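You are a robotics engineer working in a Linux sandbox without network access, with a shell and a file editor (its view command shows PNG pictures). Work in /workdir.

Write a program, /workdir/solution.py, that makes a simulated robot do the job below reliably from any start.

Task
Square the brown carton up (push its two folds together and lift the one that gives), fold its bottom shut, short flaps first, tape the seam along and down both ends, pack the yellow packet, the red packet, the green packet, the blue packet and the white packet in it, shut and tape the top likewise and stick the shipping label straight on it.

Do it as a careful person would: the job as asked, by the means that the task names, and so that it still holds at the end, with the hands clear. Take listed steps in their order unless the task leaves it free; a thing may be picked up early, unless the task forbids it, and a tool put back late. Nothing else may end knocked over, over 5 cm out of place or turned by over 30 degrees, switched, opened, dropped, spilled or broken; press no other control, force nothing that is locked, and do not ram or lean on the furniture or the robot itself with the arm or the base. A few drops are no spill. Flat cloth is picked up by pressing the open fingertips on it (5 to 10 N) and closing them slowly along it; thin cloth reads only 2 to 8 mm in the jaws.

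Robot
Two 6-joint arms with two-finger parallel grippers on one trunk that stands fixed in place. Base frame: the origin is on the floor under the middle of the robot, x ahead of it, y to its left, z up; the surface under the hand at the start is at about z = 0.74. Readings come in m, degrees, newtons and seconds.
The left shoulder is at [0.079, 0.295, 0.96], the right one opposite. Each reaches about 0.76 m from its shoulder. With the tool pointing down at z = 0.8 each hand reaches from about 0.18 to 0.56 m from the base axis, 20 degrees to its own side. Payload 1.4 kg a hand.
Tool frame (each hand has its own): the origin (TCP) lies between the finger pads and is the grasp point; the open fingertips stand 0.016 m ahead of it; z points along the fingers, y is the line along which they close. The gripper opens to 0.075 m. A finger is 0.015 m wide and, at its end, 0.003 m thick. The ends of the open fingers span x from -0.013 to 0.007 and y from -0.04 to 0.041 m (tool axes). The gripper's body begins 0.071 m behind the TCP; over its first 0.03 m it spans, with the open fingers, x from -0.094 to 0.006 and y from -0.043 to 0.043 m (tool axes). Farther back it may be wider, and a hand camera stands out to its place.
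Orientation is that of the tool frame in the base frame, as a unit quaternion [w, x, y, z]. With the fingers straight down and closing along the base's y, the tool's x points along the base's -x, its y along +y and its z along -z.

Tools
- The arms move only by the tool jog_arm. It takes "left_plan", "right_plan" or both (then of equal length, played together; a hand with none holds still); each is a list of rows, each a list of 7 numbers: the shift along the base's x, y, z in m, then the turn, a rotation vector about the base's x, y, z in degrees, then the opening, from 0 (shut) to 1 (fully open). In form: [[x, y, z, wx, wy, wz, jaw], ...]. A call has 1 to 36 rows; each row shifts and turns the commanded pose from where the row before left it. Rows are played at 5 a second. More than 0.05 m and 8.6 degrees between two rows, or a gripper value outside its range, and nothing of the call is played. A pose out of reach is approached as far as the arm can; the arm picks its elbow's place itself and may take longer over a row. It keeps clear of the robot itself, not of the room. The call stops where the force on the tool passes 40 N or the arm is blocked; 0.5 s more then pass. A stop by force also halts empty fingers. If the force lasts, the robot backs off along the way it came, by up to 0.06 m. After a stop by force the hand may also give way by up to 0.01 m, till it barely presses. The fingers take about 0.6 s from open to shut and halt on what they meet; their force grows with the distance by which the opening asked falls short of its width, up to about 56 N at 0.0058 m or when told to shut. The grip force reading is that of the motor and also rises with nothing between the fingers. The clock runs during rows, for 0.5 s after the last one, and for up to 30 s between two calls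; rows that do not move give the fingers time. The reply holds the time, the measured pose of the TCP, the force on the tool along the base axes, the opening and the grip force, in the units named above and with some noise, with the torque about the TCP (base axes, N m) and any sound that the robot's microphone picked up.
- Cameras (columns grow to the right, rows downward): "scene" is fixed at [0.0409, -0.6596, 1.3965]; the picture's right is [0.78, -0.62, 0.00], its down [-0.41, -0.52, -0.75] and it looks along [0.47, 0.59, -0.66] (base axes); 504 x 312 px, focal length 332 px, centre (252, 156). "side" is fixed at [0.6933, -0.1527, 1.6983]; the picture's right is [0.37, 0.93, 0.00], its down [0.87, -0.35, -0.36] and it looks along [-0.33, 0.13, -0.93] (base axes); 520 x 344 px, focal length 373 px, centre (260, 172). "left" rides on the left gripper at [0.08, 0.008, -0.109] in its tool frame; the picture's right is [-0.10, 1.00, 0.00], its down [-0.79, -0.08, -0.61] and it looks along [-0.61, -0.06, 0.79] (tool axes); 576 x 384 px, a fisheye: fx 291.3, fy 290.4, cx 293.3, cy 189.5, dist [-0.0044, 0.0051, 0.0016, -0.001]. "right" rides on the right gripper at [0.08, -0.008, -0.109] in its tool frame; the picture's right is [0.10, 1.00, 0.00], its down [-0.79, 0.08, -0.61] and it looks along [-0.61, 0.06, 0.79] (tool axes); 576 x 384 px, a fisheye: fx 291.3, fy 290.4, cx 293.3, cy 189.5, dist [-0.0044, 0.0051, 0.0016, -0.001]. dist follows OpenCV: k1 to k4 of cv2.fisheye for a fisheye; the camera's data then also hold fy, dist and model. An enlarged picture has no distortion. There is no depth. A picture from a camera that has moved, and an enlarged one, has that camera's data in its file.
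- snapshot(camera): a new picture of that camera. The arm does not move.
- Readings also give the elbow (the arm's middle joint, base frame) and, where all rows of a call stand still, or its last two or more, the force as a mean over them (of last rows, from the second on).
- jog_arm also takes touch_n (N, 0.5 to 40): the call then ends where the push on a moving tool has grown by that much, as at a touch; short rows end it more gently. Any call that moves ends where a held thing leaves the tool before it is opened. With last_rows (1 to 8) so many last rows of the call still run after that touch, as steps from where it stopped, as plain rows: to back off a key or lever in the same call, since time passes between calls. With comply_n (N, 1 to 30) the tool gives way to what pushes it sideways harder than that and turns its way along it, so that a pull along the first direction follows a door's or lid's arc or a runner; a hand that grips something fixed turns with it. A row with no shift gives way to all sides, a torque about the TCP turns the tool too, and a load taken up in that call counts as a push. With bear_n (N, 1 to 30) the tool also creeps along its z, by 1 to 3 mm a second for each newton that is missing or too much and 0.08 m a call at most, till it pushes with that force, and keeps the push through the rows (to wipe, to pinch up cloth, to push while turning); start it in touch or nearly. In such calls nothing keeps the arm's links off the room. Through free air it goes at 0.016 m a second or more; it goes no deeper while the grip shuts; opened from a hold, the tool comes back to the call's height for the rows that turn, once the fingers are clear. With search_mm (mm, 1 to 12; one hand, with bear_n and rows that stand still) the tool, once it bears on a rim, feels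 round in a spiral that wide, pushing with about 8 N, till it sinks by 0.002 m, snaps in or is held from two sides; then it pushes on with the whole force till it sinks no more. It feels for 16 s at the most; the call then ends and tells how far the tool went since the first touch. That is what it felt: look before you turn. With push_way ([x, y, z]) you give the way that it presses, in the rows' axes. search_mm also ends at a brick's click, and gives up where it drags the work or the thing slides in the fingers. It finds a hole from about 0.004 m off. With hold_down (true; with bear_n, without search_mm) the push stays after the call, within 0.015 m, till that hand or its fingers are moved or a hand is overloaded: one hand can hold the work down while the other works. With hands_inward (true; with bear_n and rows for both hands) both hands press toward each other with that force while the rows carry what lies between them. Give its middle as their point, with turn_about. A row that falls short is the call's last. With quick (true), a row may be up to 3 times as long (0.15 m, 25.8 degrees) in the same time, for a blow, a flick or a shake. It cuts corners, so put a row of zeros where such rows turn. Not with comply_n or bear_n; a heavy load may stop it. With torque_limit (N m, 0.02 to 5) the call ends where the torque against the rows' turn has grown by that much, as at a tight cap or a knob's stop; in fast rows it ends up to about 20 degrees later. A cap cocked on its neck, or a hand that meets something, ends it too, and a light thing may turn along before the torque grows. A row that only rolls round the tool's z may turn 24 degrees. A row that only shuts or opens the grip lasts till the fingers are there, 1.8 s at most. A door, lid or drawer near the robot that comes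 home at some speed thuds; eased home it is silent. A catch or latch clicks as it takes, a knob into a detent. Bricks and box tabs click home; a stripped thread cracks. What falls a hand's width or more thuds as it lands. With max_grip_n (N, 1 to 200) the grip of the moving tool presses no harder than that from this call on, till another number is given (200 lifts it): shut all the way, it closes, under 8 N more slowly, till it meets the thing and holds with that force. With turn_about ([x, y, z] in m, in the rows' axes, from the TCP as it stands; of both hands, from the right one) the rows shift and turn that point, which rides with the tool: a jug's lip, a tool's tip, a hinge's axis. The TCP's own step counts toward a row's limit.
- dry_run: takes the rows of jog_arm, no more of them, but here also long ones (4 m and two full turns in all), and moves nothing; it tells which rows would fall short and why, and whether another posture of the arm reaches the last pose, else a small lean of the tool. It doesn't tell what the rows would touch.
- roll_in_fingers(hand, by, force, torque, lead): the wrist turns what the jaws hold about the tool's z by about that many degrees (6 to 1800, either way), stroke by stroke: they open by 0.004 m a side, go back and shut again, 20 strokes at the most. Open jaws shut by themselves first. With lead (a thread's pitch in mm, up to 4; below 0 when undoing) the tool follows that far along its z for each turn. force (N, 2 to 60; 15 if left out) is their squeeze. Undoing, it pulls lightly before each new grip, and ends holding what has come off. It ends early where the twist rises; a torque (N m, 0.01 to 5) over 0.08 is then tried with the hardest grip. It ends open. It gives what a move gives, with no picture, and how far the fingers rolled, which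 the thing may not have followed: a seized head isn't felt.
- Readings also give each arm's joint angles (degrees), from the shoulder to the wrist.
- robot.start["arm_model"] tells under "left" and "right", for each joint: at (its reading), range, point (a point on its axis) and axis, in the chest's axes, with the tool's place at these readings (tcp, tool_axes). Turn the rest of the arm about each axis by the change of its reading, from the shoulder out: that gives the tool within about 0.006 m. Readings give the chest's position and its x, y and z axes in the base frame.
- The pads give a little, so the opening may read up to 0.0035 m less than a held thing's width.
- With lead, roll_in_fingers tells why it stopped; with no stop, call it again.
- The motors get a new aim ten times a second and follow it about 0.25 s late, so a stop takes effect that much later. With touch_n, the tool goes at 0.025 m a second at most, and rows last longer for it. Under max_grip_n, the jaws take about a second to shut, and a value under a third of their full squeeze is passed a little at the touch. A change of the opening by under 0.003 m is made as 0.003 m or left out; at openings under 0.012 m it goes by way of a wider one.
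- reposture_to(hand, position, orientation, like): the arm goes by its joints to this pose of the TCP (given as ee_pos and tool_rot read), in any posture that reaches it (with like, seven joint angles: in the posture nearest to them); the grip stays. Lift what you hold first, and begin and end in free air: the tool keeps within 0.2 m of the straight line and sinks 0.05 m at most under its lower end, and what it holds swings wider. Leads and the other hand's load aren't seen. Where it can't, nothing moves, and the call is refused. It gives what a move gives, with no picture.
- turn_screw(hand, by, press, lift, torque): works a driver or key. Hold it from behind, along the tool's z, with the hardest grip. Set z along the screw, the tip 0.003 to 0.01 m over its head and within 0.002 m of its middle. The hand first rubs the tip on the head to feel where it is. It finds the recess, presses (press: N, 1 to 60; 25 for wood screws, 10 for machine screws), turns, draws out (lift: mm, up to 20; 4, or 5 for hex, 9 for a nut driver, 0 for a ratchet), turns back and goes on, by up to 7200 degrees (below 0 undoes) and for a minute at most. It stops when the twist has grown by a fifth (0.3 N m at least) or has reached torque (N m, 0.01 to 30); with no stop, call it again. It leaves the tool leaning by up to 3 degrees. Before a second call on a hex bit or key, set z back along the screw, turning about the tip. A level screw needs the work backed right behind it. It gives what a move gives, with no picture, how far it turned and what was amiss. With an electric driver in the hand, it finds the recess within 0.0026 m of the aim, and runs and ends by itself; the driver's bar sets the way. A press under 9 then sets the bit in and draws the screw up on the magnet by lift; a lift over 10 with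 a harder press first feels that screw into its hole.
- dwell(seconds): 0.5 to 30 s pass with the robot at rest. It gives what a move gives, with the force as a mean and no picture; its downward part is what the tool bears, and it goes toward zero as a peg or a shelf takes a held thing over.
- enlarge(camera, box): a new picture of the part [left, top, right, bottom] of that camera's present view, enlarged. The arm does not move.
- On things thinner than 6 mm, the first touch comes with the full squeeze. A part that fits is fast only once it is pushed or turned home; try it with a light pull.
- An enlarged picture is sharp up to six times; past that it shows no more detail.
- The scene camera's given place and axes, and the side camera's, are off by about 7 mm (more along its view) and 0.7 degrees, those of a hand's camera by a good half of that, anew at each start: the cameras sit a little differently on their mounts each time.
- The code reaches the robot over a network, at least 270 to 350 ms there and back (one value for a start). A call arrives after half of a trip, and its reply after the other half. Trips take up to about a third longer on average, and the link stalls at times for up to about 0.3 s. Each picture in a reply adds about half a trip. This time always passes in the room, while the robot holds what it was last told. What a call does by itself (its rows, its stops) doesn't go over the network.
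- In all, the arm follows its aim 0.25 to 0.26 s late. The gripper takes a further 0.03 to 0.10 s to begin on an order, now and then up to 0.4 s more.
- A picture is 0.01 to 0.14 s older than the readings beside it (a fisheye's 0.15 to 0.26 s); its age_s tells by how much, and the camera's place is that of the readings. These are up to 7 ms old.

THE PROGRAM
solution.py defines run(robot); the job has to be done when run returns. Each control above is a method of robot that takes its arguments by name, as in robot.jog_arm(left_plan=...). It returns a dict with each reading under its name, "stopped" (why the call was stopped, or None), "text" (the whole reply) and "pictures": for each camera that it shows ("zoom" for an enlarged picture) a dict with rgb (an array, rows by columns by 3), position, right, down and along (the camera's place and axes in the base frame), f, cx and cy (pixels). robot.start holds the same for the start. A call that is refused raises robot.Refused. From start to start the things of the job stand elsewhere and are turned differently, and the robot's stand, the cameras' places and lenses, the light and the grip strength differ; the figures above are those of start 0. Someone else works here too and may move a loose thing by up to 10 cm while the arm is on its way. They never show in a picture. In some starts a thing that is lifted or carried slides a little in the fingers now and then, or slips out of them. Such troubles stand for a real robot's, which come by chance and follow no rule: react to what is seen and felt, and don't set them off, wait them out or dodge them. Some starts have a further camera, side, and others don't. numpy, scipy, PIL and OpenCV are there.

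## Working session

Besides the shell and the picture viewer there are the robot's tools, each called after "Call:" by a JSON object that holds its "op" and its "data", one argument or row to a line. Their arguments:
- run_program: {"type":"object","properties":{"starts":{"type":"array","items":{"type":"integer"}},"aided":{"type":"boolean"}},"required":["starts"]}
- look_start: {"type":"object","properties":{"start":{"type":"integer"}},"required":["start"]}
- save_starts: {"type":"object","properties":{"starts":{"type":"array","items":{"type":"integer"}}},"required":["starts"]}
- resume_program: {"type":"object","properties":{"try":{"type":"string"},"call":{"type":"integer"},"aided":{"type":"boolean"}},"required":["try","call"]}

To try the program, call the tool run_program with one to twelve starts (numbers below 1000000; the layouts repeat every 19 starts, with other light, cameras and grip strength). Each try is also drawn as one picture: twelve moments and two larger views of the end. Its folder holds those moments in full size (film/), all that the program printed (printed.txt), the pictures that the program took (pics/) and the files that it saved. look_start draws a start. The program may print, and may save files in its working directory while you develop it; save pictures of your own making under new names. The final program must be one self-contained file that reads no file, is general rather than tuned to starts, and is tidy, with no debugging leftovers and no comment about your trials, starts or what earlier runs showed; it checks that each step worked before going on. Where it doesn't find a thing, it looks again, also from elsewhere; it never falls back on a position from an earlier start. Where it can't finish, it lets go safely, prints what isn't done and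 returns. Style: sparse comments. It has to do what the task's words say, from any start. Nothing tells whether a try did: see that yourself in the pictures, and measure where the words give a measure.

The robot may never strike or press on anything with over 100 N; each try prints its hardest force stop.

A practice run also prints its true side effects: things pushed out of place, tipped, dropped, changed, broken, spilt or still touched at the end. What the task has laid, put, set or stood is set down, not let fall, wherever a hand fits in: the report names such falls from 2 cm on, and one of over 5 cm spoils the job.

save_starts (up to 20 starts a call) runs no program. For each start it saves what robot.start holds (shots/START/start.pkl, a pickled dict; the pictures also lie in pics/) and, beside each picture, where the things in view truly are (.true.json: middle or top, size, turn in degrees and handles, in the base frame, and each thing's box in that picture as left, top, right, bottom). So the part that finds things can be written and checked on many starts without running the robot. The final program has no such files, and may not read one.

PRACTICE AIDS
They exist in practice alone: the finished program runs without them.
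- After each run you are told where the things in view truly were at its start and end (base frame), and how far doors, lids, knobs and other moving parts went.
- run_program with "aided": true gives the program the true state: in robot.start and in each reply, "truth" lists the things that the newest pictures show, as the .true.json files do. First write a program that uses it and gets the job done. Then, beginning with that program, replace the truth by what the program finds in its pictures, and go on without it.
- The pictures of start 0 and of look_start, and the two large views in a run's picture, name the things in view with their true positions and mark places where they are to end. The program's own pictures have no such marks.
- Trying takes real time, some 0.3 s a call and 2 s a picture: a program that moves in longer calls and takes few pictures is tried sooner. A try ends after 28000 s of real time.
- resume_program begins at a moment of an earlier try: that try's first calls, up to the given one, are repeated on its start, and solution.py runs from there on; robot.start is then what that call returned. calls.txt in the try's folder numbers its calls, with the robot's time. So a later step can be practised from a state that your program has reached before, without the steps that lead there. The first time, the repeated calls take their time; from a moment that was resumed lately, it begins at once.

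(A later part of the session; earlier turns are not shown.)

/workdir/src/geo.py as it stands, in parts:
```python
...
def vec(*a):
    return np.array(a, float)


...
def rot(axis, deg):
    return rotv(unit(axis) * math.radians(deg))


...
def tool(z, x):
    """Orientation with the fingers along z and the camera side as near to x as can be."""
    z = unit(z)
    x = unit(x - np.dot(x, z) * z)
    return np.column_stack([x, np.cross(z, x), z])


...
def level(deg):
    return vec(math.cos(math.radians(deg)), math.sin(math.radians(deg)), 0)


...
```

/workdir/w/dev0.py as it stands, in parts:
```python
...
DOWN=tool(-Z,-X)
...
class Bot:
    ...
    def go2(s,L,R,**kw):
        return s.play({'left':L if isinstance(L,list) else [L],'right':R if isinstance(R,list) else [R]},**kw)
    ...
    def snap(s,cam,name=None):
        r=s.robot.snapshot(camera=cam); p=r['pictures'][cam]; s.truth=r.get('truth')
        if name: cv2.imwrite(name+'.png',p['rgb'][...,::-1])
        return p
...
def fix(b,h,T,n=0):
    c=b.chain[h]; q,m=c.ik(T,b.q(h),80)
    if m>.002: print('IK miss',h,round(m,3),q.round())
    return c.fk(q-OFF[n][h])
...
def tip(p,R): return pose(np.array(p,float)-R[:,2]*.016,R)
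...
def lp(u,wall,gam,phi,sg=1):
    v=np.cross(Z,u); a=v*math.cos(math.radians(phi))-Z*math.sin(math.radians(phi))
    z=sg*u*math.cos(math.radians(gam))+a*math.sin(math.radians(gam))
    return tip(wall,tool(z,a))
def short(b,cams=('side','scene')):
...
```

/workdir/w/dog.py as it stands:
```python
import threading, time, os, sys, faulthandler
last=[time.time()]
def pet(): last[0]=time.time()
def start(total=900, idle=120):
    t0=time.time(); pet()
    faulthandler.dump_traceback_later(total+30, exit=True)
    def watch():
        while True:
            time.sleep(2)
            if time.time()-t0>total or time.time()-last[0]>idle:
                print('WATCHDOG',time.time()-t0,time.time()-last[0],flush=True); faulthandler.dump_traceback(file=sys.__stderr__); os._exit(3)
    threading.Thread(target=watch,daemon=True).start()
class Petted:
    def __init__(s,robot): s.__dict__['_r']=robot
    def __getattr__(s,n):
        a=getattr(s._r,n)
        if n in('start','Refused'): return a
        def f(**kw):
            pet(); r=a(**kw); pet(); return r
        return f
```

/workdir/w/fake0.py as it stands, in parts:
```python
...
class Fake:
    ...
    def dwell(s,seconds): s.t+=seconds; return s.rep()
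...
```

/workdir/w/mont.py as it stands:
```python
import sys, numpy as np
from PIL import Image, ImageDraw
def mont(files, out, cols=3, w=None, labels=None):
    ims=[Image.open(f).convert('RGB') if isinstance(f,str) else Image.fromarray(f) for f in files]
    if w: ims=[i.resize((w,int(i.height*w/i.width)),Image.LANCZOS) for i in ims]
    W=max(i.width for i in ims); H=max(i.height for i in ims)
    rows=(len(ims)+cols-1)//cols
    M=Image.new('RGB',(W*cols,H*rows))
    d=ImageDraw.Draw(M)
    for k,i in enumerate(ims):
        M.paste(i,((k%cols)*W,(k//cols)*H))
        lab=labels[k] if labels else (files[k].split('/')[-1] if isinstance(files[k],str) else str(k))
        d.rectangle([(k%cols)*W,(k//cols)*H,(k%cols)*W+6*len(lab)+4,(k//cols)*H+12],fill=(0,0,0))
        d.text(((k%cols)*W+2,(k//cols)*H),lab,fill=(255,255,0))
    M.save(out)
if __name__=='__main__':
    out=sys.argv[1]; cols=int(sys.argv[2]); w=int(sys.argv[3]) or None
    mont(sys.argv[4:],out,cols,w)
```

View /workdir/w/a.png

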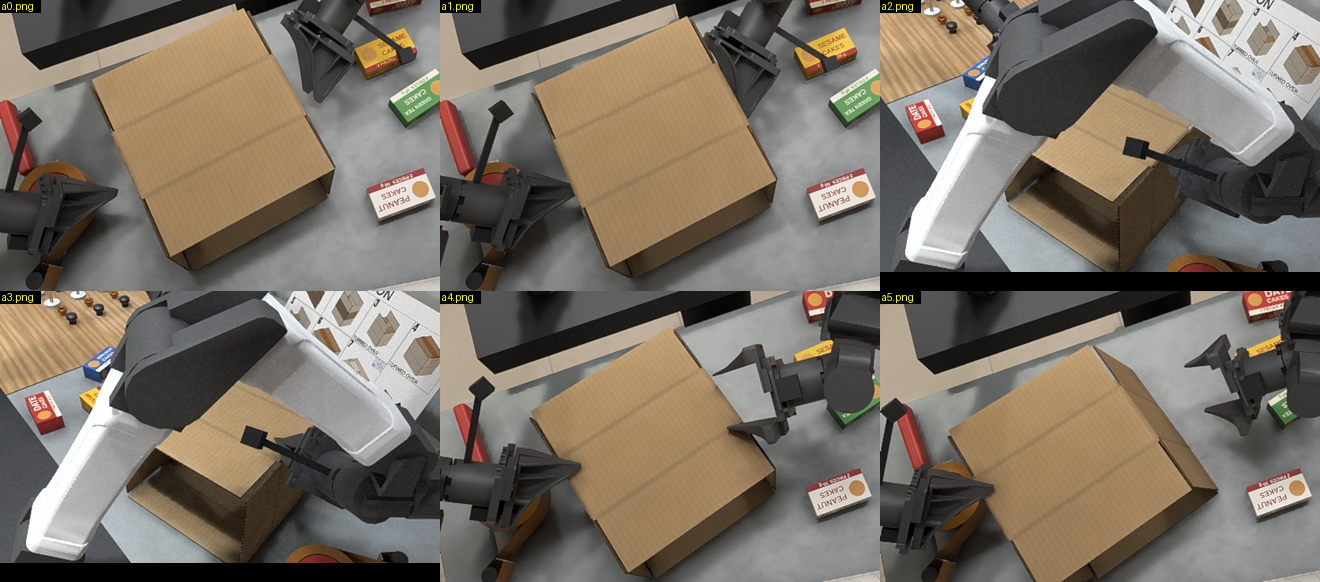

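```bash
cd /workdir; sed -n 1,16p runs/019_start0/calls.txt | tr '\n' ';'; cat > solution.py <<'E'
import sys; sys.path.insert(0,'/workdir/w')
from dev0 import *
def run(robot):
    sys.stdout=open('log.txt','w',buffering=1)
    b=Bot(robot,400,'019_start0')
    u=level(-83); v=np.cross(Z,u); c=vec(.397,-.202,.829)
    Rr=tool(-.72*u+.4*v-.55*Z,-u+Z-v)
    def both(al,h,gap):
        p=c+Z*h
        return fix(b,'left',lp(u,p-u*(.124+gap),30,35+al)),fix(b,'right',tip(p+u*(.124+gap),Rr))
    def go(seq,**kw):
        P=[both(*s) for s in seq]; b.go2([p[0] for p in P],[p[1] for p in P],**kw)
    for gap in (-.008,-.016,-.026):
        go([(0,0,.02)],show=False)
        go([(0,0,gap)],step=.008,hold=1); short(b,('side',))
        go([(0,.04,gap)],step=.02)
        for k in range(3): short(b,('side',))
        b.robot.dwell(seconds=3); short(b,('side',))
        go([(0,.005,gap)],step=.01,show=False)
E
cd w; python3 fake0.py 0; grep -i "miss\|reach" /tmp/fk/log.txt
```

```text
1 3.4 s jog_arm;2 5.5 s jog_arm;3 7.5 s jog_arm;4 8.6 s jog_arm;5 12.1 s jog_arm;6 12.4 s snapshot;7 12.9 s snapshot;8 13.4 s snapshot;9 13.9 s enlarge;10 16.1 s jog_arm;11 16.5 s snapshot;12 18.5 s jog_arm;13 18.9 s snapshot;14 21.0 s jog_arm;15 21.3 s snapshot;16 23.4 s jog_arm;
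```

```bash
cd /workdir; sed -n 84,94p runs/019_start0/calls.txt | tr '\n' ';'
```

```text
84 160.8 s jog_arm;85 165.7 s jog_arm;86 169.0 s jog_arm;87 170.4 s jog_arm;88 170.8 s snapshot;89 171.3 s snapshot;90 171.9 s snapshot;91 172.4 s enlarge;92 175.2 s jog_arm;93 175.6 s snapshot;94 176.1 s snapshot;
```

Call:
{"op": "resume_program", "data": {
  "try": "019_start0",
  "call": 87,
  "aided": true
}}

```text
start 0: the program ran to its end; ended at 209 s after 30 calls; force stops 0; side effects: ct carton right is still touched; ct carton left bottom is still touched; ct carton right bottom is still touched; picture: runs/020_start0/film.png
truly, at the start (base frame, m): brown carton middle [0.377, -0.099, 0.742], turned -89.0 degrees; yellow packet middle [0.328, 0.108, 0.757], turned 93.0 degrees; brown carton inside top [0.332, -0.1, 0.828], turned -89.0 degrees; red packet middle [0.227, 0.166, 0.757], turned 83.0 degrees; green packet middle [0.424, 0.13, 0.757], turned -78.0 degrees; blue packet middle [0.408, 0.246, 0.757], turned 23.0 degrees; white packet middle [0.558, 0.033, 0.757], turned -92.0 degrees; shipping label middle [0.582, 0.194, 0.815], turned -97.0 degrees; brown carton left bottom flap middle [0.286, -0.066, 0.749], turned to 0.0 degrees (shut 90.0, open 0.0); brown carton front bottom flap middle [0.283, -0.101, 0.742], turned to 0.0 degrees (shut 90.0, open 0.0); brown carton left wall middle [0.376, -0.064, 0.749], turned to 2.0 degrees (shut 90.0, open 0.0); brown carton back bottom flap middle [0.286, -0.271, 0.752], turned to 0.0 degrees (shut 90.0, open 0.0); brown carton left top flap middle [0.466, -0.062, 0.749], turned to 0.0 degrees (shut 90.0, open 0.0); label feeder middle [0.608, 0.191, 0.777], turned -97.0 degrees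; brown carton front top flap middle [0.471, -0.097, 0.742], turned to 0.0 degrees (shut 90.0, open 0.0); brown carton back wall middle [0.38, -0.269, 0.752], turned to 178.0 degrees (shut 90.0, open 0.0)
truly, at the end (base frame, m): brown carton middle [0.501, -0.174, 0.756], turned -110.0 degrees; yellow packet middle [0.328, 0.108, 0.757], turned 93.0 degrees; red packet middle [0.227, 0.166, 0.757], turned 83.0 degrees; green packet middle [0.424, 0.13, 0.757], turned -78.0 degrees; blue packet middle [0.408, 0.246, 0.757], turned 23.0 degrees; white packet middle [0.558, 0.033, 0.757], turned -92.0 degrees; shipping label middle [0.582, 0.194, 0.815], turned -97.0 degrees; brown carton right wall middle [0.453, -0.321, 0.843], turned to 63.3 degrees (shut 90.0, open 0.0); brown carton right bottom flap middle [0.369, -0.29, 0.848], turned to 0.5 degrees (shut 90.0, open 0.0); brown carton left bottom flap middle [0.449, -0.079, 0.827], turned to 24.9 degrees (shut 90.0, open 0.0); brown carton front bottom flap middle [0.413, -0.143, 0.754], turned to -10.1 degrees (shut 90.0, open 0.0); brown carton right top flap middle [0.537, -0.352, 0.837], turned to -0.0 degrees (shut 90.0, open 0.0); brown carton back wall middle [0.488, -0.24, 0.916], turned to 116.7 degrees (shut 90.0, open 0.0); brown carton back bottom flap middle [0.399, -0.208, 0.92], turned to 1.5 degrees (shut 90.0, open 0.0); brown carton left wall middle [0.535, -0.093, 0.829], turned to 63.3 degrees (shut 90.0, open 0.0); red tape gun middle [0.338, -0.474, 0.769], turned 5.0 degrees
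truly, parts that move: brown carton left bottom flap turns from 90 (shut) to 0 (open) degrees: 0 at the start, 0 to 27.4 on the way, 24.9 at the end; brown carton front bottom flap turns from 90 (shut) to 0 (open) degrees: 0 at the start, -10.2 to 1.1 on the way, -10.1 at the end; brown carton left wall turns from 90 (shut) to 0 (open) degrees: 2 at the start, 2 to 92.8 on the way, 63.3 at the end; brown carton back bottom flap turns from 90 (shut) to 0 (open) degrees: 0 at the start, -0.5 to 1.5 on the way, 1.5 at the end; brown carton left top flap turns from 90 (shut) to 0 (open) degrees: 0 at the start, 0 to 1.3 on the way, 1.3 at the end; brown carton front top flap turns from 90 (shut) to 0 (open) degrees: 0 at the start, 0 to 0 on the way, 0 at the end; brown carton back wall turns from 90 (shut) to 0 (open) degrees: 178 at the start, 87.2 to 178 on the way, 116.7 at the end; brown carton right wall turns from 90 (shut) to 0 (open) degrees: 92.5 at the start, 63.1 to 92.8 on the way, 63.3 at the end
```

```bash
cd /workdir; d=$(./last); cat $d/log.txt
```

```text
t173 l p[ 0.379 -0.069  0.844] e[6. 7. 6.] er3.1 F[-4.7 12.   8.1] o0.0743 g0 q[ 53  38 138 -72  88 -61]
t173 r p[ 0.411 -0.338  0.829] e[ 7. -9. -5.] er3.7 F[  4.4 -12.3  -3.7] o0.0000 g41 q[-30  43 103  42  37  20]
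   C [0.407, -0.204, 0.742] -83.0 0 {'right': [0.422, -0.324, 0.829], 'left': [0.392, -0.082, 0.829], 'back': [0.407, -0.202, 0.915]} {'backW': 90, 'leftW': 90, 'rightW': 90}
t175 l p[ 0.377 -0.068  0.874] e[ 4.  7. -4.] er2.8 F[ 1.5  2.7 -5.6] o0.0745 g0 q[ 53  30 138 -62  88 -60]
t175 r p[ 0.413 -0.337  0.866] e[ 9. -9. -7.] er4.4 F[ 2.3 -8.2 -3.6] o0.0000 g41 q[-30  38 101  48  37  20]
   C [0.405, -0.199, 0.742] -83.0 0 {'left': [0.39, -0.08, 0.829], 'right': [0.42, -0.322, 0.829], 'back': [0.405, -0.203, 0.915]} {'backW': 91, 'leftW': 89, 'rightW': 89}
   C [0.405, -0.199, 0.742] -83.0 0 {'left': [0.39, -0.08, 0.829], 'right': [0.42, -0.322, 0.829], 'back': [0.405, -0.202, 0.915]} {'backW': 91, 'leftW': 89, 'rightW': 89}
   C [0.405, -0.199, 0.742] -83.0 0 {'left': [0.39, -0.08, 0.829], 'right': [0.42, -0.322, 0.829], 'back': [0.405, -0.202, 0.915]} {'backW': 91, 'leftW': 89, 'rightW': 89}
   C [0.405, -0.199, 0.742] -83.0 0 {'left': [0.39, -0.08, 0.829], 'right': [0.42, -0.322, 0.829], 'back': [0.405, -0.202, 0.915]} {'backW': 91, 'leftW': 89, 'rightW': 89}
t186 l p[ 0.389 -0.069  0.84 ] e[14. 14.  2.] er5.9 F[-5.1 19.4 10. ] o0.0743 g0 q[ 53  39 136 -70  91 -60]
t186 r p[ 0.413 -0.336  0.822] e[  9. -16. -12.] er6.8 F[  4.4 -16.7  -2.4] o0.0000 g42 q[-29  42 106  37  39  22]
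   C [0.426, -0.206, 0.742] -85.0 0 {'left': [0.414, -0.08, 0.828], 'right': [0.437, -0.323, 0.829], 'back': [0.425, -0.197, 0.915]} {'backW': 87, 'leftW': 93, 'rightW': 93}
t188 l p[ 0.387 -0.065  0.868] e[ 13.  18. -10.] er6.3 F[ 3.3  5.9 -5.4] o0.0745 g0 q[ 53  30 136 -59  91 -60]
t188 r p[ 0.414 -0.332  0.86 ] e[ 11. -12. -14.] er7.0 F[  1.7 -11.9  -3.7] o0.0000 g41 q[-28  36 105  42  39  23]
   C [0.425, -0.197, 0.742] -85.0 0 {'left': [0.414, -0.075, 0.829], 'right': [0.436, -0.318, 0.829], 'back': [0.425, -0.196, 0.915]} {'backW': 90, 'leftW': 90, 'rightW': 90}
   C [0.425, -0.197, 0.742] -85.0 0 {'left': [0.414, -0.075, 0.829], 'right': [0.436, -0.318, 0.829], 'back': [0.425, -0.196, 0.915]} {'backW': 90, 'leftW': 90, 'rightW': 90}
   C [0.425, -0.196, 0.742] -85.0 0 {'left': [0.414, -0.075, 0.829], 'right': [0.436, -0.317, 0.829], 'back': [0.425, -0.196, 0.915]} {'backW': 90, 'leftW': 90, 'rightW': 90}
   C [0.425, -0.196, 0.742] -85.0 0 {'left': [0.413, -0.075, 0.829], 'right': [0.436, -0.317, 0.829], 'back': [0.425, -0.196, 0.915]} {'backW': 90, 'leftW': 90, 'rightW': 90}
t199 l p[ 0.394 -0.072  0.842] e[19. 22.  4.] er8.5 F[-6.9 22.6 12.3] o0.0739 g0 q[ 54  40 134 -69  94 -60]
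t199 r p[ 0.418 -0.335  0.817] e[ 16. -25. -17.] er10.5 F[  3.  -21.4  -3.1] o0.0000 g41 q[-28  40 108  32  41  24]
   C [0.458, -0.202, 0.742] -84.0 0 {'left': [0.445, -0.078, 0.829], 'right': [0.471, -0.32, 0.829], 'back': [0.457, -0.196, 0.915]} {'backW': 88, 'leftB': 8, 'leftW': 92, 'rightW': 92}
t201 l p[ 0.384 -0.083  0.873] e[ 9. 11. -5.] er3.8 F[ 2.7  0.9 -3.9] o0.0745 g0 q[ 54  31 134 -59  90 -60]
t201 r p[ 0.41  -0.319  0.86 ] e[  7.  -9. -13.] er5.8 F[ 0.9 -5.6 -4.5] o0.0000 g41 q[-27  35 107  42  39  25]
   C [0.471, -0.184, 0.777] -96.0 14 {'right': [0.461, -0.316, 0.891], 'left': [0.486, -0.081, 0.834], 'back': [0.476, -0.212, 0.948]} {'backW': 113, 'frontB': -10, 'leftB': 27, 'leftW': 67, 'rightW': 67}
   C [0.471, -0.184, 0.778] -96.0 14 {'right': [0.461, -0.316, 0.892], 'left': [0.486, -0.081, 0.834], 'back': [0.476, -0.212, 0.949]} {'backW': 114, 'frontB': -10, 'leftB': 27, 'leftW': 66, 'rightW': 66}
   C [0.471, -0.184, 0.778] -96.0 15 {'right': [0.461, -0.316, 0.892], 'left': [0.486, -0.081, 0.834], 'back': [0.476, -0.212, 0.949]} {'backW': 114, 'frontB': -10, 'leftB': 27, 'leftW': 66, 'rightW': 66}
   C [0.47, -0.185, 0.779] -96.0 15 {'right': [0.461, -0.316, 0.895], 'left': [0.486, -0.081, 0.834], 'back': [0.476, -0.212, 0.95]} {'backW': 114, 'frontB': -10, 'leftB': 27, 'leftW': 66, 'rightW': 66}
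```

```bash
cd /workdir
cat > solution.py <<'E'
import sys; sys.path.insert(0,'/workdir/w')
from dev0 import *
def run(robot):
    sys.stdout=open('log.txt','w',buffering=1)
    b=Bot(robot,400)
    Rl=rot(Z,-40)@DOWN
    L=lambda x,y,z:fix(b,'left',tip(vec(x,y,z),Rl))
    R=lambda x,y,z:fix(b,'right',tip(vec(x,y,z),DOWN))
    b.jaw={'left':0,'right':0}
    b.go2(L(.38,-.03,.80),R(.38,-.3,.80))
    b.go('left',L(.38,-.03,.732),step=.006,hold=2)
    for jaw in (0,.6):
      for z in (.80,.745,.738):
        b.go('right',R(.38,-.3,.8),jaw,show=False); b.go('right',R(.38,-.3,z),step=.01,hold=2)
        for y in (-.25,-.33):
            b.go('right',R(.38,y,z),step=.008,hold=2)
        short(b,('side',))
E
cd w; python3 fake0.py 0; grep -i "miss\|reach" /tmp/fk/log.txt
```

```text
(no output)
```

Call:
{"op": "run_program", "data": {
  "starts": [0],
  "aided": true
}}

```text
start 0: the program ran to its end; ended at 68 s after 32 calls; force stops 0; side effects: ct carton back is still touched; ct carton left is still touched; picture: runs/021_start0/film.png
truly, at the start (base frame, m): brown carton middle [0.377, -0.099, 0.742], turned -89.0 degrees; yellow packet middle [0.328, 0.108, 0.757], turned 93.0 degrees; brown carton inside top [0.332, -0.1, 0.828], turned -89.0 degrees; red packet middle [0.227, 0.166, 0.757], turned 83.0 degrees; green packet middle [0.424, 0.13, 0.757], turned -78.0 degrees; blue packet middle [0.408, 0.246, 0.757], turned 23.0 degrees; white packet middle [0.558, 0.033, 0.757], turned -92.0 degrees; shipping label middle [0.582, 0.194, 0.815], turned -97.0 degrees; brown carton left bottom flap middle [0.286, -0.066, 0.749], turned to 0.0 degrees (shut 90.0, open 0.0); brown carton front bottom flap middle [0.283, -0.101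, 0.742], turned to 0.0 degrees (shut 90.0, open 0.0); brown carton left wall middle [0.376, -0.064, 0.749], turned to 2.0 degrees (shut 90.0, open 0.0); brown carton back bottom flap middle [0.286, -0.271, 0.752], turned to 0.0 degrees (shut 90.0, open 0.0); brown carton left top flap middle [0.466, -0.062, 0.749], turned to 0.0 degrees (shut 90.0, open 0.0); label feeder middle [0.608, 0.191, 0.777], turned -97.0 degrees; brown carton front top flap middle [0.471, -0.097, 0.742], turned to 0.0 degrees (shut 90.0, open 0.0); brown carton back wall middle [0.38, -0.269, 0.752], turned to 178.0 degrees (shut 90.0, open 0.0)
truly, at the end (base frame, m): brown carton middle [0.376, -0.098, 0.742], turned -89.0 degrees; yellow packet middle [0.328, 0.108, 0.757], turned 93.0 degrees; brown carton inside top [0.332, -0.099, 0.828], turned -89.0 degrees; red packet middle [0.227, 0.166, 0.757], turned 83.0 degrees; green packet middle [0.424, 0.13, 0.757], turned -78.0 degrees; blue packet middle [0.408, 0.246, 0.757], turned 23.0 degrees; white packet middle [0.558, 0.033, 0.757], turned -92.0 degrees; shipping label middle [0.582, 0.194, 0.815], turned -97.0 degrees; brown carton back wall middle [0.379, -0.268, 0.752], turned to 178.0 degrees (shut 90.0, open 0.0); brown carton left wall middle [0.376, -0.063, 0.749], turned to 2.0 degrees (shut 90.0, open 0.0); brown carton left top flap middle [0.465, -0.062, 0.749], turned to 0.0 degrees (shut 90.0, open 0.0); brown carton right bottom flap middle [0.29, -0.305, 0.745], turned to -0.0 degrees (shut 90.0, open 0.0); brown carton back top flap middle [0.473, -0.267, 0.752], turned to 0.0 degrees (shut 90.0, open 0.0); brown carton back bottom flap middle [0.285, -0.27, 0.752], turned to 0.0 degrees (shut 90.0, open 0.0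); brown carton left bottom flap middle [0.286, -0.065, 0.749], turned to 0.0 degrees (shut 90.0, open 0.0); brown carton front top flap middle [0.47, -0.097, 0.742], turned to 0.0 degrees (shut 90.0, open 0.0)
truly, parts that move: brown carton left bottom flap turns from 90 (shut) to 0 (open) degrees: 0 at the start, 0 to 0 on the way, 0 at the end; brown carton front bottom flap turns from 90 (shut) to 0 (open) degrees: 0 at the start, 0 to 0 on the way, 0 at the end; brown carton left wall turns from 90 (shut) to 0 (open) degrees: 2 at the start, 2 to 2 on the way, 2 at the end; brown carton back bottom flap turns from 90 (shut) to 0 (open) degrees: 0 at the start, 0 to 0 on the way, 0 at the end; brown carton left top flap turns from 90 (shut) to 0 (open) degrees: 0 at the start, 0 to 0 on the way, 0 at the end; brown carton front top flap turns from 90 (shut) to 0 (open) degrees: 0 at the start, 0 to 0 on the way, 0 at the end; brown carton back wall turns from 90 (shut) to 0 (open) degrees: 178 at the start, 178 to 178 on the way, 178 at the end; brown carton back top flap turns from 90 (shut) to 0 (open) degrees: 0 at the start, 0 to 0 on the way, 0 at the end
```

```bash
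cd /workdir; d=$(./last); cat $d/log.txt | cut -c1-130
```

```text
t3 l p[ 0.382 -0.034  0.819] e[ 1. -1.  3.] er1.7 F[-7.7  6.9 -0.4] o0.0000 g41 q[45 60 51 67 90  6]
t3 r p[ 0.379 -0.299  0.819] e[-3.  3.  2.] er1.3 F[-5.2  0.3  0.7] o0.0000 g41 q[  1  29 106  45  91  -1]
t7 l p[ 0.378 -0.033  0.764] e[-2.  1. 16.] er0.4 F[ 1.8 -1.9 22. ] o0.0000 g41 q[46 65 55 60 90  6]
t9 r p[ 0.382 -0.3    0.818] e[-0.  2.  1.] er0.7 F[-0.4 -0.6  1.6] o0.0000 g41 q[  1  29 106  44  91  -2]
t12 r p[ 0.383 -0.252  0.818] e[1. 0. 1.] er0.3 F[-6.7 -2.3  0.2] o0.0000 g41 q[  8  30 105  44  91   5]
t15 r p[ 0.382 -0.331  0.816] e[ 0.  2. -1.] er0.6 F[-2.6  0.5 -1.5] o0.0000 g41 q[ -4  30 106  44  91  -7]
   C [0.377, -0.099, 0.742] -89.0 0 {'left': [0.376, -0.064, 0.748], 'back': [0.38, -0.269, 0.752]} {'backW': 178}
t19 r p[ 0.379 -0.301  0.767] e[-4.  1.  5.] er0.8 F[ 4.3 -0.5 13.7] o0.0000 g42 q[  1  36 110  35  91  -3]
t22 r p[ 0.379 -0.278  0.768] e[ -3. -26.   6.] er7.7 F[-3.3 -9.5 13. ] o0.0000 g41 q[  8  37 108  36  98   2]
t26 r p[ 0.378 -0.308  0.767] e[-4. 24.  5.] er7.3 F[-4.4  7.4  9.9] o0.0000 g41 q[ -4  36 109  35  84  -5]
   C [0.377, -0.099, 0.742] -89.0 0 {'back': [0.38, -0.269, 0.752], 'left': [0.376, -0.064, 0.748]} {'backW': 178}
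t30 r p[ 0.378 -0.3    0.766] e[-5.  2. 11.] er1.7 F[-1.2 -0.7 26.6] o0.0000 g42 q[  1  36 109  36  91  -3]
t33 r p[ 0.38  -0.292  0.767] e[ -2. -40.  12.] er12.3 F[  3.2 -12.6  20.3] o0.0000 g41 q[  8  38 108  37 103   1]
t36 r p[ 0.378 -0.306  0.765] e[-5. 26. 10.] er7.5 F[ 2.2  8.1 24.5] o0.0000 g41 q[ -4  36 109  36  84  -5]
   C [0.377, -0.099, 0.742] -89.0 0 {'back': [0.38, -0.269, 0.752], 'left': [0.376, -0.064, 0.748]} {'backW': 178}
t40 r p[ 0.382 -0.299  0.813] e[-0.  3. -4.] er0.6 F[ 0.  -0.6 -3.2] o0.0454 g0 q[  1  30 107  43  91  -3]
t43 r p[ 0.384 -0.249  0.816] e[ 2.  3. -0.] er0.8 F[-5.3 -1.  -0.1] o0.0454 g0 q[  9  30 105  44  91   5]
t46 r p[ 0.38  -0.33   0.816] e[-2.  3. -1.] er0.4 F[ 7.   0.1 -1.5] o0.0454 g0 q[ -4  29 106  44  91  -7]
   C [0.377, -0.099, 0.742] -89.0 0 {'left': [0.376, -0.064, 0.748], 'back': [0.38, -0.269, 0.752]} {'backW': 178}
t50 r p[ 0.379 -0.301  0.767] e[-3.  1.  5.] er0.8 F[ 0.7  1.7 15.7] o0.0454 g0 q[  1  36 109  35  91  -3]
t53 r p[ 0.381 -0.289  0.772] e[ -2. -38.  10.] er11.3 F[  0.8 -14.   20.2] o0.0441 g0 q[  8  36 108  37 102   1]
t56 r p[ 0.379 -0.306  0.769] e[-3. 27.  7.] er7.0 F[-1.7  9.1 19.9] o0.0443 g0 q[ -3  36 109  36  85  -4]
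   C [0.376, -0.099, 0.742] -89.0 0 {'back': [0.379, -0.268, 0.752], 'left': [0.376, -0.063, 0.748]} {'backW': 178}
t61 r p[ 0.378 -0.299  0.765] e[-5.  3. 10.] er1.6 F[ 0.6 -0.3 28.4] o0.0454 g0 q[  1  36 109  35  91  -3]
t64 r p[ 0.379 -0.288  0.77 ] e[ -4. -37.  15.] er11.8 F[  2.  -13.6  30.2] o0.0439 g0 q[  8  37 108  37 102   1]
t67 r p[ 0.377 -0.305  0.766] e[-6. 27. 11.] er6.9 F[ 1.9 10.  29.8] o0.0443 g0 q[ -3  36 109  35  85  -4]
   C [0.376, -0.098, 0.742] -89.0 0 {'back': [0.379, -0.268, 0.752], 'left': [0.376, -0.063, 0.749]} {'backW': 178}
```

```bash
cd /workdir; cat > solution.py <<'E'
import sys; sys.path.insert(0,'/workdir/w')
from dev0 import *
def run(robot):
    sys.stdout=open('log.txt','w',buffering=1)
    b=Bot(robot,400)
    Rl=rot(Z,-40)@DOWN
    L=lambda x,y,z:fix(b,'left',tip(vec(x,y,z),Rl))
    b.jaw={'left':0,'right':0}
    b.go('left',L(.38,-.03,.80),show=False)
    b.go('left',L(.38,-.03,.732),step=.006,hold=2)
    for name,Rr in (('sloped down',rot(Y,30)@DOWN),('straight down',rot(Y,-35)@DOWN),('side down',rot(Y,-35)@rot(Z,90)@DOWN)):
        print(name)
        R=lambda x,y,z:fix(b,'right',tip(vec(x,y,z),Rr))
        b.go('right',R(.36,-.3,.82),show=False); b.go('right',R(.36,-.3,.742),step=.01,hold=2)
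        for y in (-.26,-.34):
            b.go('right',R(.36,y,.742),step=.008,hold=2)
        b.go('right',R(.36,-.3,.82),show=False)
E
cd w; python3 fake0.py 0; grep -i "miss\|reach" /tmp/fk/log.txt
```

```text
(no output)
```

Call:
{"op": "run_program", "data": {
  "starts": [0],
  "aided": true
}}

```text
start 0: the program ran to its end; ended at 44 s after 17 calls; force stops 1, the hardest at 48 N; side effects: none; picture: runs/022_start0/film.png
truly, at the start (base frame, m): brown carton middle [0.377, -0.099, 0.742], turned -89.0 degrees; yellow packet middle [0.328, 0.108, 0.757], turned 93.0 degrees; brown carton inside top [0.332, -0.1, 0.828], turned -89.0 degrees; red packet middle [0.227, 0.166, 0.757], turned 83.0 degrees; green packet middle [0.424, 0.13, 0.757], turned -78.0 degrees; blue packet middle [0.408, 0.246, 0.757], turned 23.0 degrees; white packet middle [0.558, 0.033, 0.757], turned -92.0 degrees; shipping label middle [0.582, 0.194, 0.815], turned -97.0 degrees; brown carton left bottom flap middle [0.286, -0.066, 0.749], turned to 0.0 degrees (shut 90.0, open 0.0); brown carton front bottom flap middle [0.283, -0.101, 0.742], turned to 0.0 degrees (shut 90.0, open 0.0); brown carton left wall middle [0.376, -0.064, 0.749], turned to 2.0 degrees (shut 90.0, open 0.0); brown carton back bottom flap middle [0.286, -0.271, 0.752], turned to 0.0 degrees (shut 90.0, open 0.0); brown carton left top flap middle [0.466, -0.062, 0.749], turned to 0.0 degrees (shut 90.0, open 0.0); label feeder middle [0.608, 0.191, 0.777], turned -97.0 degrees; brown carton front top flap middle [0.471, -0.097, 0.742], turned to 0.0 degrees (shut 90.0, open 0.0); brown carton back wall middle [0.38, -0.269, 0.752], turned to 178.0 degrees (shut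 90.0, open 0.0)
truly, at the end (base frame, m): brown carton middle [0.4, -0.156, 0.742], turned -80.0 degrees; yellow packet middle [0.328, 0.108, 0.757], turned 93.0 degrees; brown carton inside top [0.356, -0.164, 0.828], turned -80.0 degrees; red packet middle [0.227, 0.166, 0.757], turned 83.0 degrees; green packet middle [0.424, 0.13, 0.757], turned -78.0 degrees; blue packet middle [0.408, 0.246, 0.757], turned 23.0 degrees; white packet middle [0.559, 0.033, 0.757], turned -91.0 degrees; shipping label middle [0.582, 0.194, 0.815], turned -97.0 degrees; brown carton back bottom flap middle [0.337, -0.34, 0.751], turned to 0.3 degrees (shut 90.0, open 0.0); brown carton back wall middle [0.429, -0.324, 0.752], turned to 178.0 degrees (shut 90.0, open 0.0); brown carton front bottom flap middle [0.308, -0.172, 0.742], turned to 0.0 degrees (shut 90.0, open 0.0); brown carton left wall middle [0.394, -0.122, 0.749], turned to 2.0 degrees (shut 90.0, open 0.0); brown carton left bottom flap middle [0.305, -0.137, 0.749], turned to 0.0 degrees (shut 90.0, open 0.0); brown carton left top flap middle [0.483, -0.106, 0.749], turned to 0.0 degrees (shut 90.0, open 0.0); brown carton back top flap middle [0.522, -0.308, 0.752], turned to 0.0 degrees (shut 90.0, open 0.0); red tape gun middle [0.34, -0.513, 0.769], turned -6.0 degrees
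truly, parts that move: brown carton left bottom flap turns from 90 (shut) to 0 (open) degrees: 0 at the start, 0 to 0 on the way, 0 at the end; brown carton front bottom flap turns from 90 (shut) to 0 (open) degrees: 0 at the start, 0 to 0 on the way, 0 at the end; brown carton left wall turns from 90 (shut) to 0 (open) degrees: 2 at the start, 2 to 2 on the way, 2 at the end; brown carton back bottom flap turns from 90 (shut) to 0 (open) degrees: 0 at the start, 0 to 0.3 on the way, 0.3 at the end; brown carton left top flap turns from 90 (shut) to 0 (open) degrees: 0 at the start, 0 to 0 on the way, 0 at the end; brown carton front top flap turns from 90 (shut) to 0 (open) degrees: 0 at the start, 0 to 0 on the way, 0 at the end; brown carton back wall turns from 90 (shut) to 0 (open) degrees: 178 at the start, 178 to 178 on the way, 178 at the end; brown carton back top flap turns from 90 (shut) to 0 (open) degrees: 0 at the start, 0 to 0 on the way, 0 at the end
```

```bash
cd /workdir; d=$(./last); cat $d/log.txt | cut -c1-130
```

```text
   >> ['left hand out of reach, approached as far as the arm can: row 9 (row 9: the arm would meet the other arm; short by 0.028 m
   >> ['left hand out of reach, approached as far as the arm can: row 1 (row 1: the arm would meet the other arm; short by 0.005 m
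t4 l p[0.37  0.017 0.844] e[0. 0. 0.] er0.0 F[-8.3  6.5 -0.6] o0.0000 g41 q[41 47 70 62 90 10]
sloped down
t10 r p[ 0.366 -0.302  0.766] e[-4.  1. 10.] er1.4 F[-0.6  0.8 10. ] o0.0000 g38 q[ 0 62 74 75 91 -2]
t12 r p[ 0.361 -0.271  0.767] e[-9. -9. 11.] er3.7 F[-6.7 -4.   8. ] o0.0000 g38 q[ 6 62 74 76 91  1]
t15 r p[ 0.362 -0.332  0.766] e[-8. 10. 10.] er3.6 F[-7.6  3.7  6.6] o0.0000 g38 q[-4 63 73 76 91 -6]
straight down
STOP stopped in row 9 (right hand): the force on the tool passed its limit at 48 N (the readings are from after the stop); the com
   >> ['stops so far: 1, the hardest at 48 N', 'stopped in row 9 (right hand): the force on the tool passed its limit at 48 N (the
t22 r p[ 0.352 -0.303  0.77 ] e[0. 0. 0.] er0.0 F[ 3.9 -0.2 -3.8] o0.0000 g0 q[  1  13 156 -24  92  -3]
   >> ['stops so far: 1, the hardest at 48 N']
t25 r p[ 0.365 -0.281  0.766] e[ 12. -19.   9.] er6.8 F[-10.9  -7.2  26.2] o0.0000 g0 q[ 10  16 154 -28 103   2]
   >> ['stops so far: 1, the hardest at 48 N']
t28 r p[ 0.369 -0.331  0.767] e[16. 12. 10.] er5.6 F[-1.6  6.4 10.1] o0.0000 g0 q[ -9  17 154 -30  82  -9]
   >> ['stops so far: 1, the hardest at 48 N']
side down
   >> ['stops so far: 1, the hardest at 48 N']
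   >> ['stops so far: 1, the hardest at 48 N']
t36 r p[ 0.358 -0.302  0.768] e[ 4. -2.  9.] er4.1 F[-4.7  0.7 13. ] o0.0000 g0 q[ 15  23 163 -43 102 -81]
   >> ['stops so far: 1, the hardest at 48 N']
t38 r p[ 0.36  -0.264  0.769] e[ 6. -5. 10.] er4.9 F[-0.8 -4.2  8.5] o0.0000 g0 q[ 25  24 160 -38 109 -73]
   >> ['stops so far: 1, the hardest at 48 N']
t42 r p[ 0.365 -0.335  0.768] e[10.  6.  9.] er4.6 F[-1.1  4.3  7.9] o0.0000 g0 q[  3  24 165 -49  92 -91]
   >> ['stops so far: 1, the hardest at 48 N']
```

```bash
cd /workdir; sed -i "s/extra=\[l for l in s.r\['text'\].split('\\\\n') if not l.startswith((/extra=[l[:170] for l in s.r['text'].split('\\\\n') if not l.startswith(('stops so far','stopped in',/" w/dev0.py; grep -n "extra=" w/dev0.py | cut -c1-120; cat > solution.py <<'E'
import sys; sys.path.insert(0,'/workdir/w')
from dev0 import *
def run(robot):
    sys.stdout=open('log.txt','w',buffering=1)
    b=Bot(robot,400,'019_start0')
    u=level(-83); v=np.cross(Z,u); c=vec(.397,-.202,.829)
    Rr=tool(-.72*u+.4*v-.55*Z,-u+Z-v)
    def both(al,h,gap):
        p=c+Z*h
        return fix(b,'left',lp(u,p-u*(.124+gap),30,35+al)),fix(b,'right',tip(p+u*(.124+gap),Rr))
    def go(seq,**kw):
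        P=[both(*s) for s in seq]; b.go2([p[0] for p in P],[p[1] for p in P],**kw)
    go([(0,0,-.014)],step=.008,hold=1); short(b,('side',)); b.snap('left','a0'); b.snap('right','a1')
    for h in (.008,.016,.024,.032,.045):
        go([(0,h,-.014)],step=.004,hold=2); short(b,('side',)); print(b.r['left_wrist_torque'],b.r['right_wrist_torque'])
    b.snap('left','a2'); b.snap('right','a3')
E
cd w; python3 fake0.py 0; grep -i "miss\|reach" /tmp/fk/log.txt
```

```text
57:        extra=[l[:170] for l in s.r['text'].split('\n') if not l.startswith(('stops so far','stopped in','left_','rig
```

Call:
{"op": "resume_program", "data": {
  "try": "019_start0",
  "call": 87,
  "aided": true
}}

```text
start 0: the program ran to its end; ended at 187 s after 16 calls; force stops 0; side effects: ct carton right is still touched; ct carton left is still touched; ct carton left bottom is still touched; picture: runs/023_start0/film.png
truly, at the start (base frame, m): brown carton middle [0.377, -0.099, 0.742], turned -89.0 degrees; yellow packet middle [0.328, 0.108, 0.757], turned 93.0 degrees; brown carton inside top [0.332, -0.1, 0.828], turned -89.0 degrees; red packet middle [0.227, 0.166, 0.757], turned 83.0 degrees; green packet middle [0.424, 0.13, 0.757], turned -78.0 degrees; blue packet middle [0.408, 0.246, 0.757], turned 23.0 degrees; white packet middle [0.558, 0.033, 0.757], turned -92.0 degrees; shipping label middle [0.582, 0.194, 0.815], turned -97.0 degrees; brown carton left bottom flap middle [0.286, -0.066, 0.749], turned to 0.0 degrees (shut 90.0, open 0.0); brown carton front bottom flap middle [0.283, -0.101, 0.742], turned to 0.0 degrees (shut 90.0, open 0.0); brown carton left wall middle [0.376, -0.064, 0.749], turned to 2.0 degrees (shut 90.0,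 open 0.0); brown carton back bottom flap middle [0.286, -0.271, 0.752], turned to 0.0 degrees (shut 90.0, open 0.0); brown carton left top flap middle [0.466, -0.062, 0.749], turned to 0.0 degrees (shut 90.0, open 0.0); label feeder middle [0.608, 0.191, 0.777], turned -97.0 degrees; brown carton front top flap middle [0.471, -0.097, 0.742], turned to 0.0 degrees (shut 90.0, open 0.0); brown carton back wall middle [0.38, -0.269, 0.752], turned to 178.0 degrees (shut 90.0, open 0.0)
truly, at the end (base frame, m): brown carton middle [0.412, -0.198, 0.742], turned -85.0 degrees; yellow packet middle [0.328, 0.108, 0.757], turned 93.0 degrees; red packet middle [0.227, 0.166, 0.757], turned 83.0 degrees; green packet middle [0.424, 0.13, 0.757], turned -78.0 degrees; blue packet middle [0.408, 0.246, 0.757], turned 23.0 degrees; white packet middle [0.558, 0.033, 0.757], turned -92.0 degrees; shipping label middle [0.582, 0.194, 0.815], turned -97.0 degrees; brown carton left wall middle [0.401, -0.077, 0.829], turned to 89.9 degrees (shut 90.0, open 0.0); brown carton right wall middle [0.423, -0.32, 0.829], turned to 89.9 degrees (shut 90.0, open 0.0); brown carton left bottom flap middle [0.311, -0.085, 0.829], turned to 0.1 degrees (shut 90.0, open 0.0); brown carton right bottom flap middle [0.333, -0.329, 0.828], turned to -1.3 degrees (shut 90.0, open 0.0); brown carton left top flap middle [0.491, -0.07, 0.829], turned to 1.3 degrees (shut 90.0, open 0.0); brown carton right top flap middle [0.512, -0.312, 0.828], turned to 0.0 degrees (shut 90.0, open 0.0); brown carton back wall middle [0.412, -0.199, 0.915], turned to 90.1 degrees (shut 90.0, open 0.0); brown carton back bottom flap middle [0.318, -0.207, 0.915], turned to 0.0 degrees (shut 90.0, open 0.0);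 red tape gun middle [0.338, -0.474, 0.769], turned 5.0 degrees
truly, parts that move: brown carton left bottom flap turns from 90 (shut) to 0 (open) degrees: 0 at the start, 0 to 0.1 on the way, 0.1 at the end; brown carton front bottom flap turns from 90 (shut) to 0 (open) degrees: 0 at the start, 0 to 1.2 on the way, 1.2 at the end; brown carton left wall turns from 90 (shut) to 0 (open) degrees: 2 at the start, 2 to 92.5 on the way, 89.9 at the end; brown carton back bottom flap turns from 90 (shut) to 0 (open) degrees: 0 at the start, 0 to 0 on the way, 0 at the end; brown carton left top flap turns from 90 (shut) to 0 (open) degrees: 0 at the start, 0 to 1.3 on the way, 1.3 at the end; brown carton front top flap turns from 90 (shut) to 0 (open) degrees: 0 at the start, 0 to 0 on the way, 0 at the end; brown carton back wall turns from 90 (shut) to 0 (open) degrees: 178 at the start, 87.5 to 178 on the way, 90.1 at the end; brown carton right wall turns from 90 (shut) to 0 (open) degrees: 92.5 at the start, 89.9 to 92.5 on the way, 89.9 at the end
```

```bash
cd /workdir; d=$(./last); cat $d/log.txt | cut -c1-170;  python3 w/mont.py w/a.png 2 576 $d/a*.png
```

```text
t173 l p[ 0.387 -0.068  0.843] e[13. 13.  5.] er5.2 F[-7.1 18.7  9.8] o0.0743 g0 q[ 53  39 137 -71  90 -61]
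t173 r p[ 0.414 -0.335  0.824] e[  9. -13. -10.] er6.0 F[  3.9 -16.6  -2.4] o0.0000 g41 q[-29  42 105  38  38  21]
   C [0.414, -0.205, 0.742] -84.0 0 {'right': [0.426, -0.323, 0.829], 'left': [0.401, -0.08, 0.828], 'back': [0.413, -0.198, 0.915]} {'backW': 88, 'leftW': 92, 'rightW': 
t176 l p[ 0.384 -0.065  0.836] e[ 10.  17. -10.] er5.7 F[ 1.8  6.3 -6.2] o0.0745 g0 q[ 53  38 137 -66  90 -60]
t176 r p[ 0.411 -0.332  0.832] e[  7. -10. -10.] er5.3 F[  1.  -10.3  -3. ] o0.0000 g41 q[-29  41 105  40  38  22]
   C [0.412, -0.198, 0.742] -85.0 0 {'right': [0.423, -0.319, 0.829], 'left': [0.401, -0.076, 0.829], 'back': [0.412, -0.197, 0.915]} {'backW': 90, 'leftW': 90, 'rightW':
[-0.12, -0.11, 0.08] [-0.11, -0.11, -0.02]
t178 l p[ 0.383 -0.065  0.841] e[  9.  16. -13.] er5.8 F[ 2.4  4.7 -7. ] o0.0745 g0 q[ 53  36 137 -64  90 -60]
t178 r p[ 0.412 -0.332  0.839] e[  8. -10. -11.] er5.3 F[ 2.  -7.9 -3.6] o0.0000 g42 q[-29  40 105  41  38  22]
   C [0.412, -0.198, 0.742] -85.0 0 {'left': [0.401, -0.077, 0.829], 'right': [0.423, -0.319, 0.829], 'back': [0.412, -0.198, 0.915]} {'backW': 90, 'leftW': 90, 'rightW':
[-0.14, -0.12, -0.01] [-0.08, -0.07, -0.02]
t181 l p[ 0.382 -0.066  0.848] e[  8.  16. -14.] er5.8 F[ 1.   7.3 -5.9] o0.0745 g0 q[ 53  34 137 -62  90 -60]
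t181 r p[ 0.412 -0.333  0.848] e[  8. -11. -10.] er5.3 F[ 2.1 -8.9 -4.2] o0.0000 g41 q[-29  39 104  43  38  22]
   C [0.412, -0.198, 0.742] -85.0 0 {'left': [0.401, -0.077, 0.829], 'right': [0.423, -0.32, 0.829], 'back': [0.412, -0.198, 0.915]} {'backW': 90, 'leftW': 90, 'rightW': 
[-0.15, -0.11, -0.02] [-0.11, -0.15, -0.04]
t183 l p[ 0.382 -0.066  0.856] e[  8.  16. -14.] er5.8 F[ 1.9  5.6 -6. ] o0.0745 g0 q[ 53  32 137 -60  90 -60]
t183 r p[ 0.413 -0.333  0.856] e[  9. -11. -10.] er5.4 F[ 1.7 -7.4 -3.8] o0.0000 g41 q[-29  38 104  44  38  22]
   C [0.412, -0.199, 0.742] -85.0 0 {'left': [0.401, -0.077, 0.829], 'right': [0.423, -0.32, 0.829], 'back': [0.412, -0.199, 0.915]} {'backW': 90, 'leftW': 90, 'rightW': 
[-0.14, -0.09, 0.02] [-0.05, -0.13, -0.02]
t185 l p[ 0.383 -0.066  0.868] e[  9.  16. -14.] er6.0 F[-1.7  9.6 -5.1] o0.0745 g0 q[ 53  29 137 -57  90 -60]
t185 r p[ 0.412 -0.333  0.868] e[  8. -11. -11.] er5.4 F[ 2.4 -9.  -3.3] o0.0000 g41 q[-29  36 103  46  38  22]
   C [0.412, -0.198, 0.742] -85.0 0 {'left': [0.401, -0.077, 0.829], 'right': [0.423, -0.32, 0.829], 'back': [0.412, -0.198, 0.915]} {'backW': 90, 'leftW': 90, 'rightW': 
[-0.16, -0.08, 0.01] [-0.08, -0.13, 0.0]
```

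View /workdir/w/a.png

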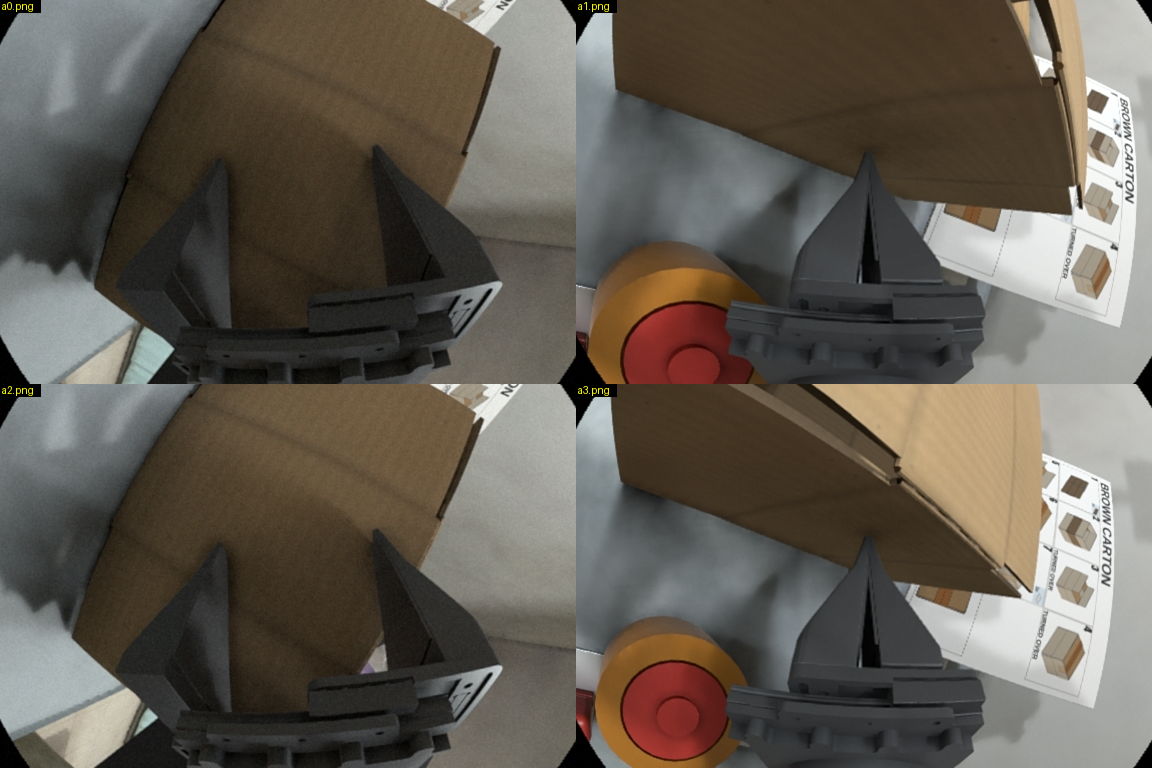

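```bash
cd /workdir; cat > solution.py <<'E'
import sys; sys.path.insert(0,'/workdir/w')
from dev0 import *
def run(robot):
    sys.stdout=open('log.txt','w',buffering=1)
    b=Bot(robot,400,'023_start0')
    u=level(-83); v=np.cross(Z,u); c=vec(.397,-.202,.829)
    Rr=tool(-.72*u+.4*v-.55*Z,-u+Z-v)
    def both(s,h,gap):
        p=c+Z*h+v*s
        return fix(b,'left',lp(u,p-u*(.124+gap),30,35)),fix(b,'right',tip(p+u*(.124+gap),Rr))
    def go(seq,**kw):
        P=[both(*s) for s in seq]; b.go2([p[0] for p in P],[p[1] for p in P],**kw)
    def st(*a):
        print(a); go([a],step=.004,hold=2); b.snap('side')
        print('     ',[(t['name'][13:18],t['centre']) for t in b.truth if t['name'] in('brown carton left wall','brown carton right wall')])
    st(0,.02,-.014); st(0,0,-.014); st(-.03,0,-.014); st(0,0,-.014); st(-.015,0,-.03); st(-.015,.03,-.03); st(-.015,.06,-.03)
E
cd w; python3 fake0.py 0; grep -i "miss\|reach" /tmp/fk/log.txt; tail -1 ../runs/023_start0/calls.txt
```

```text
103 186.9 s snapshot
```

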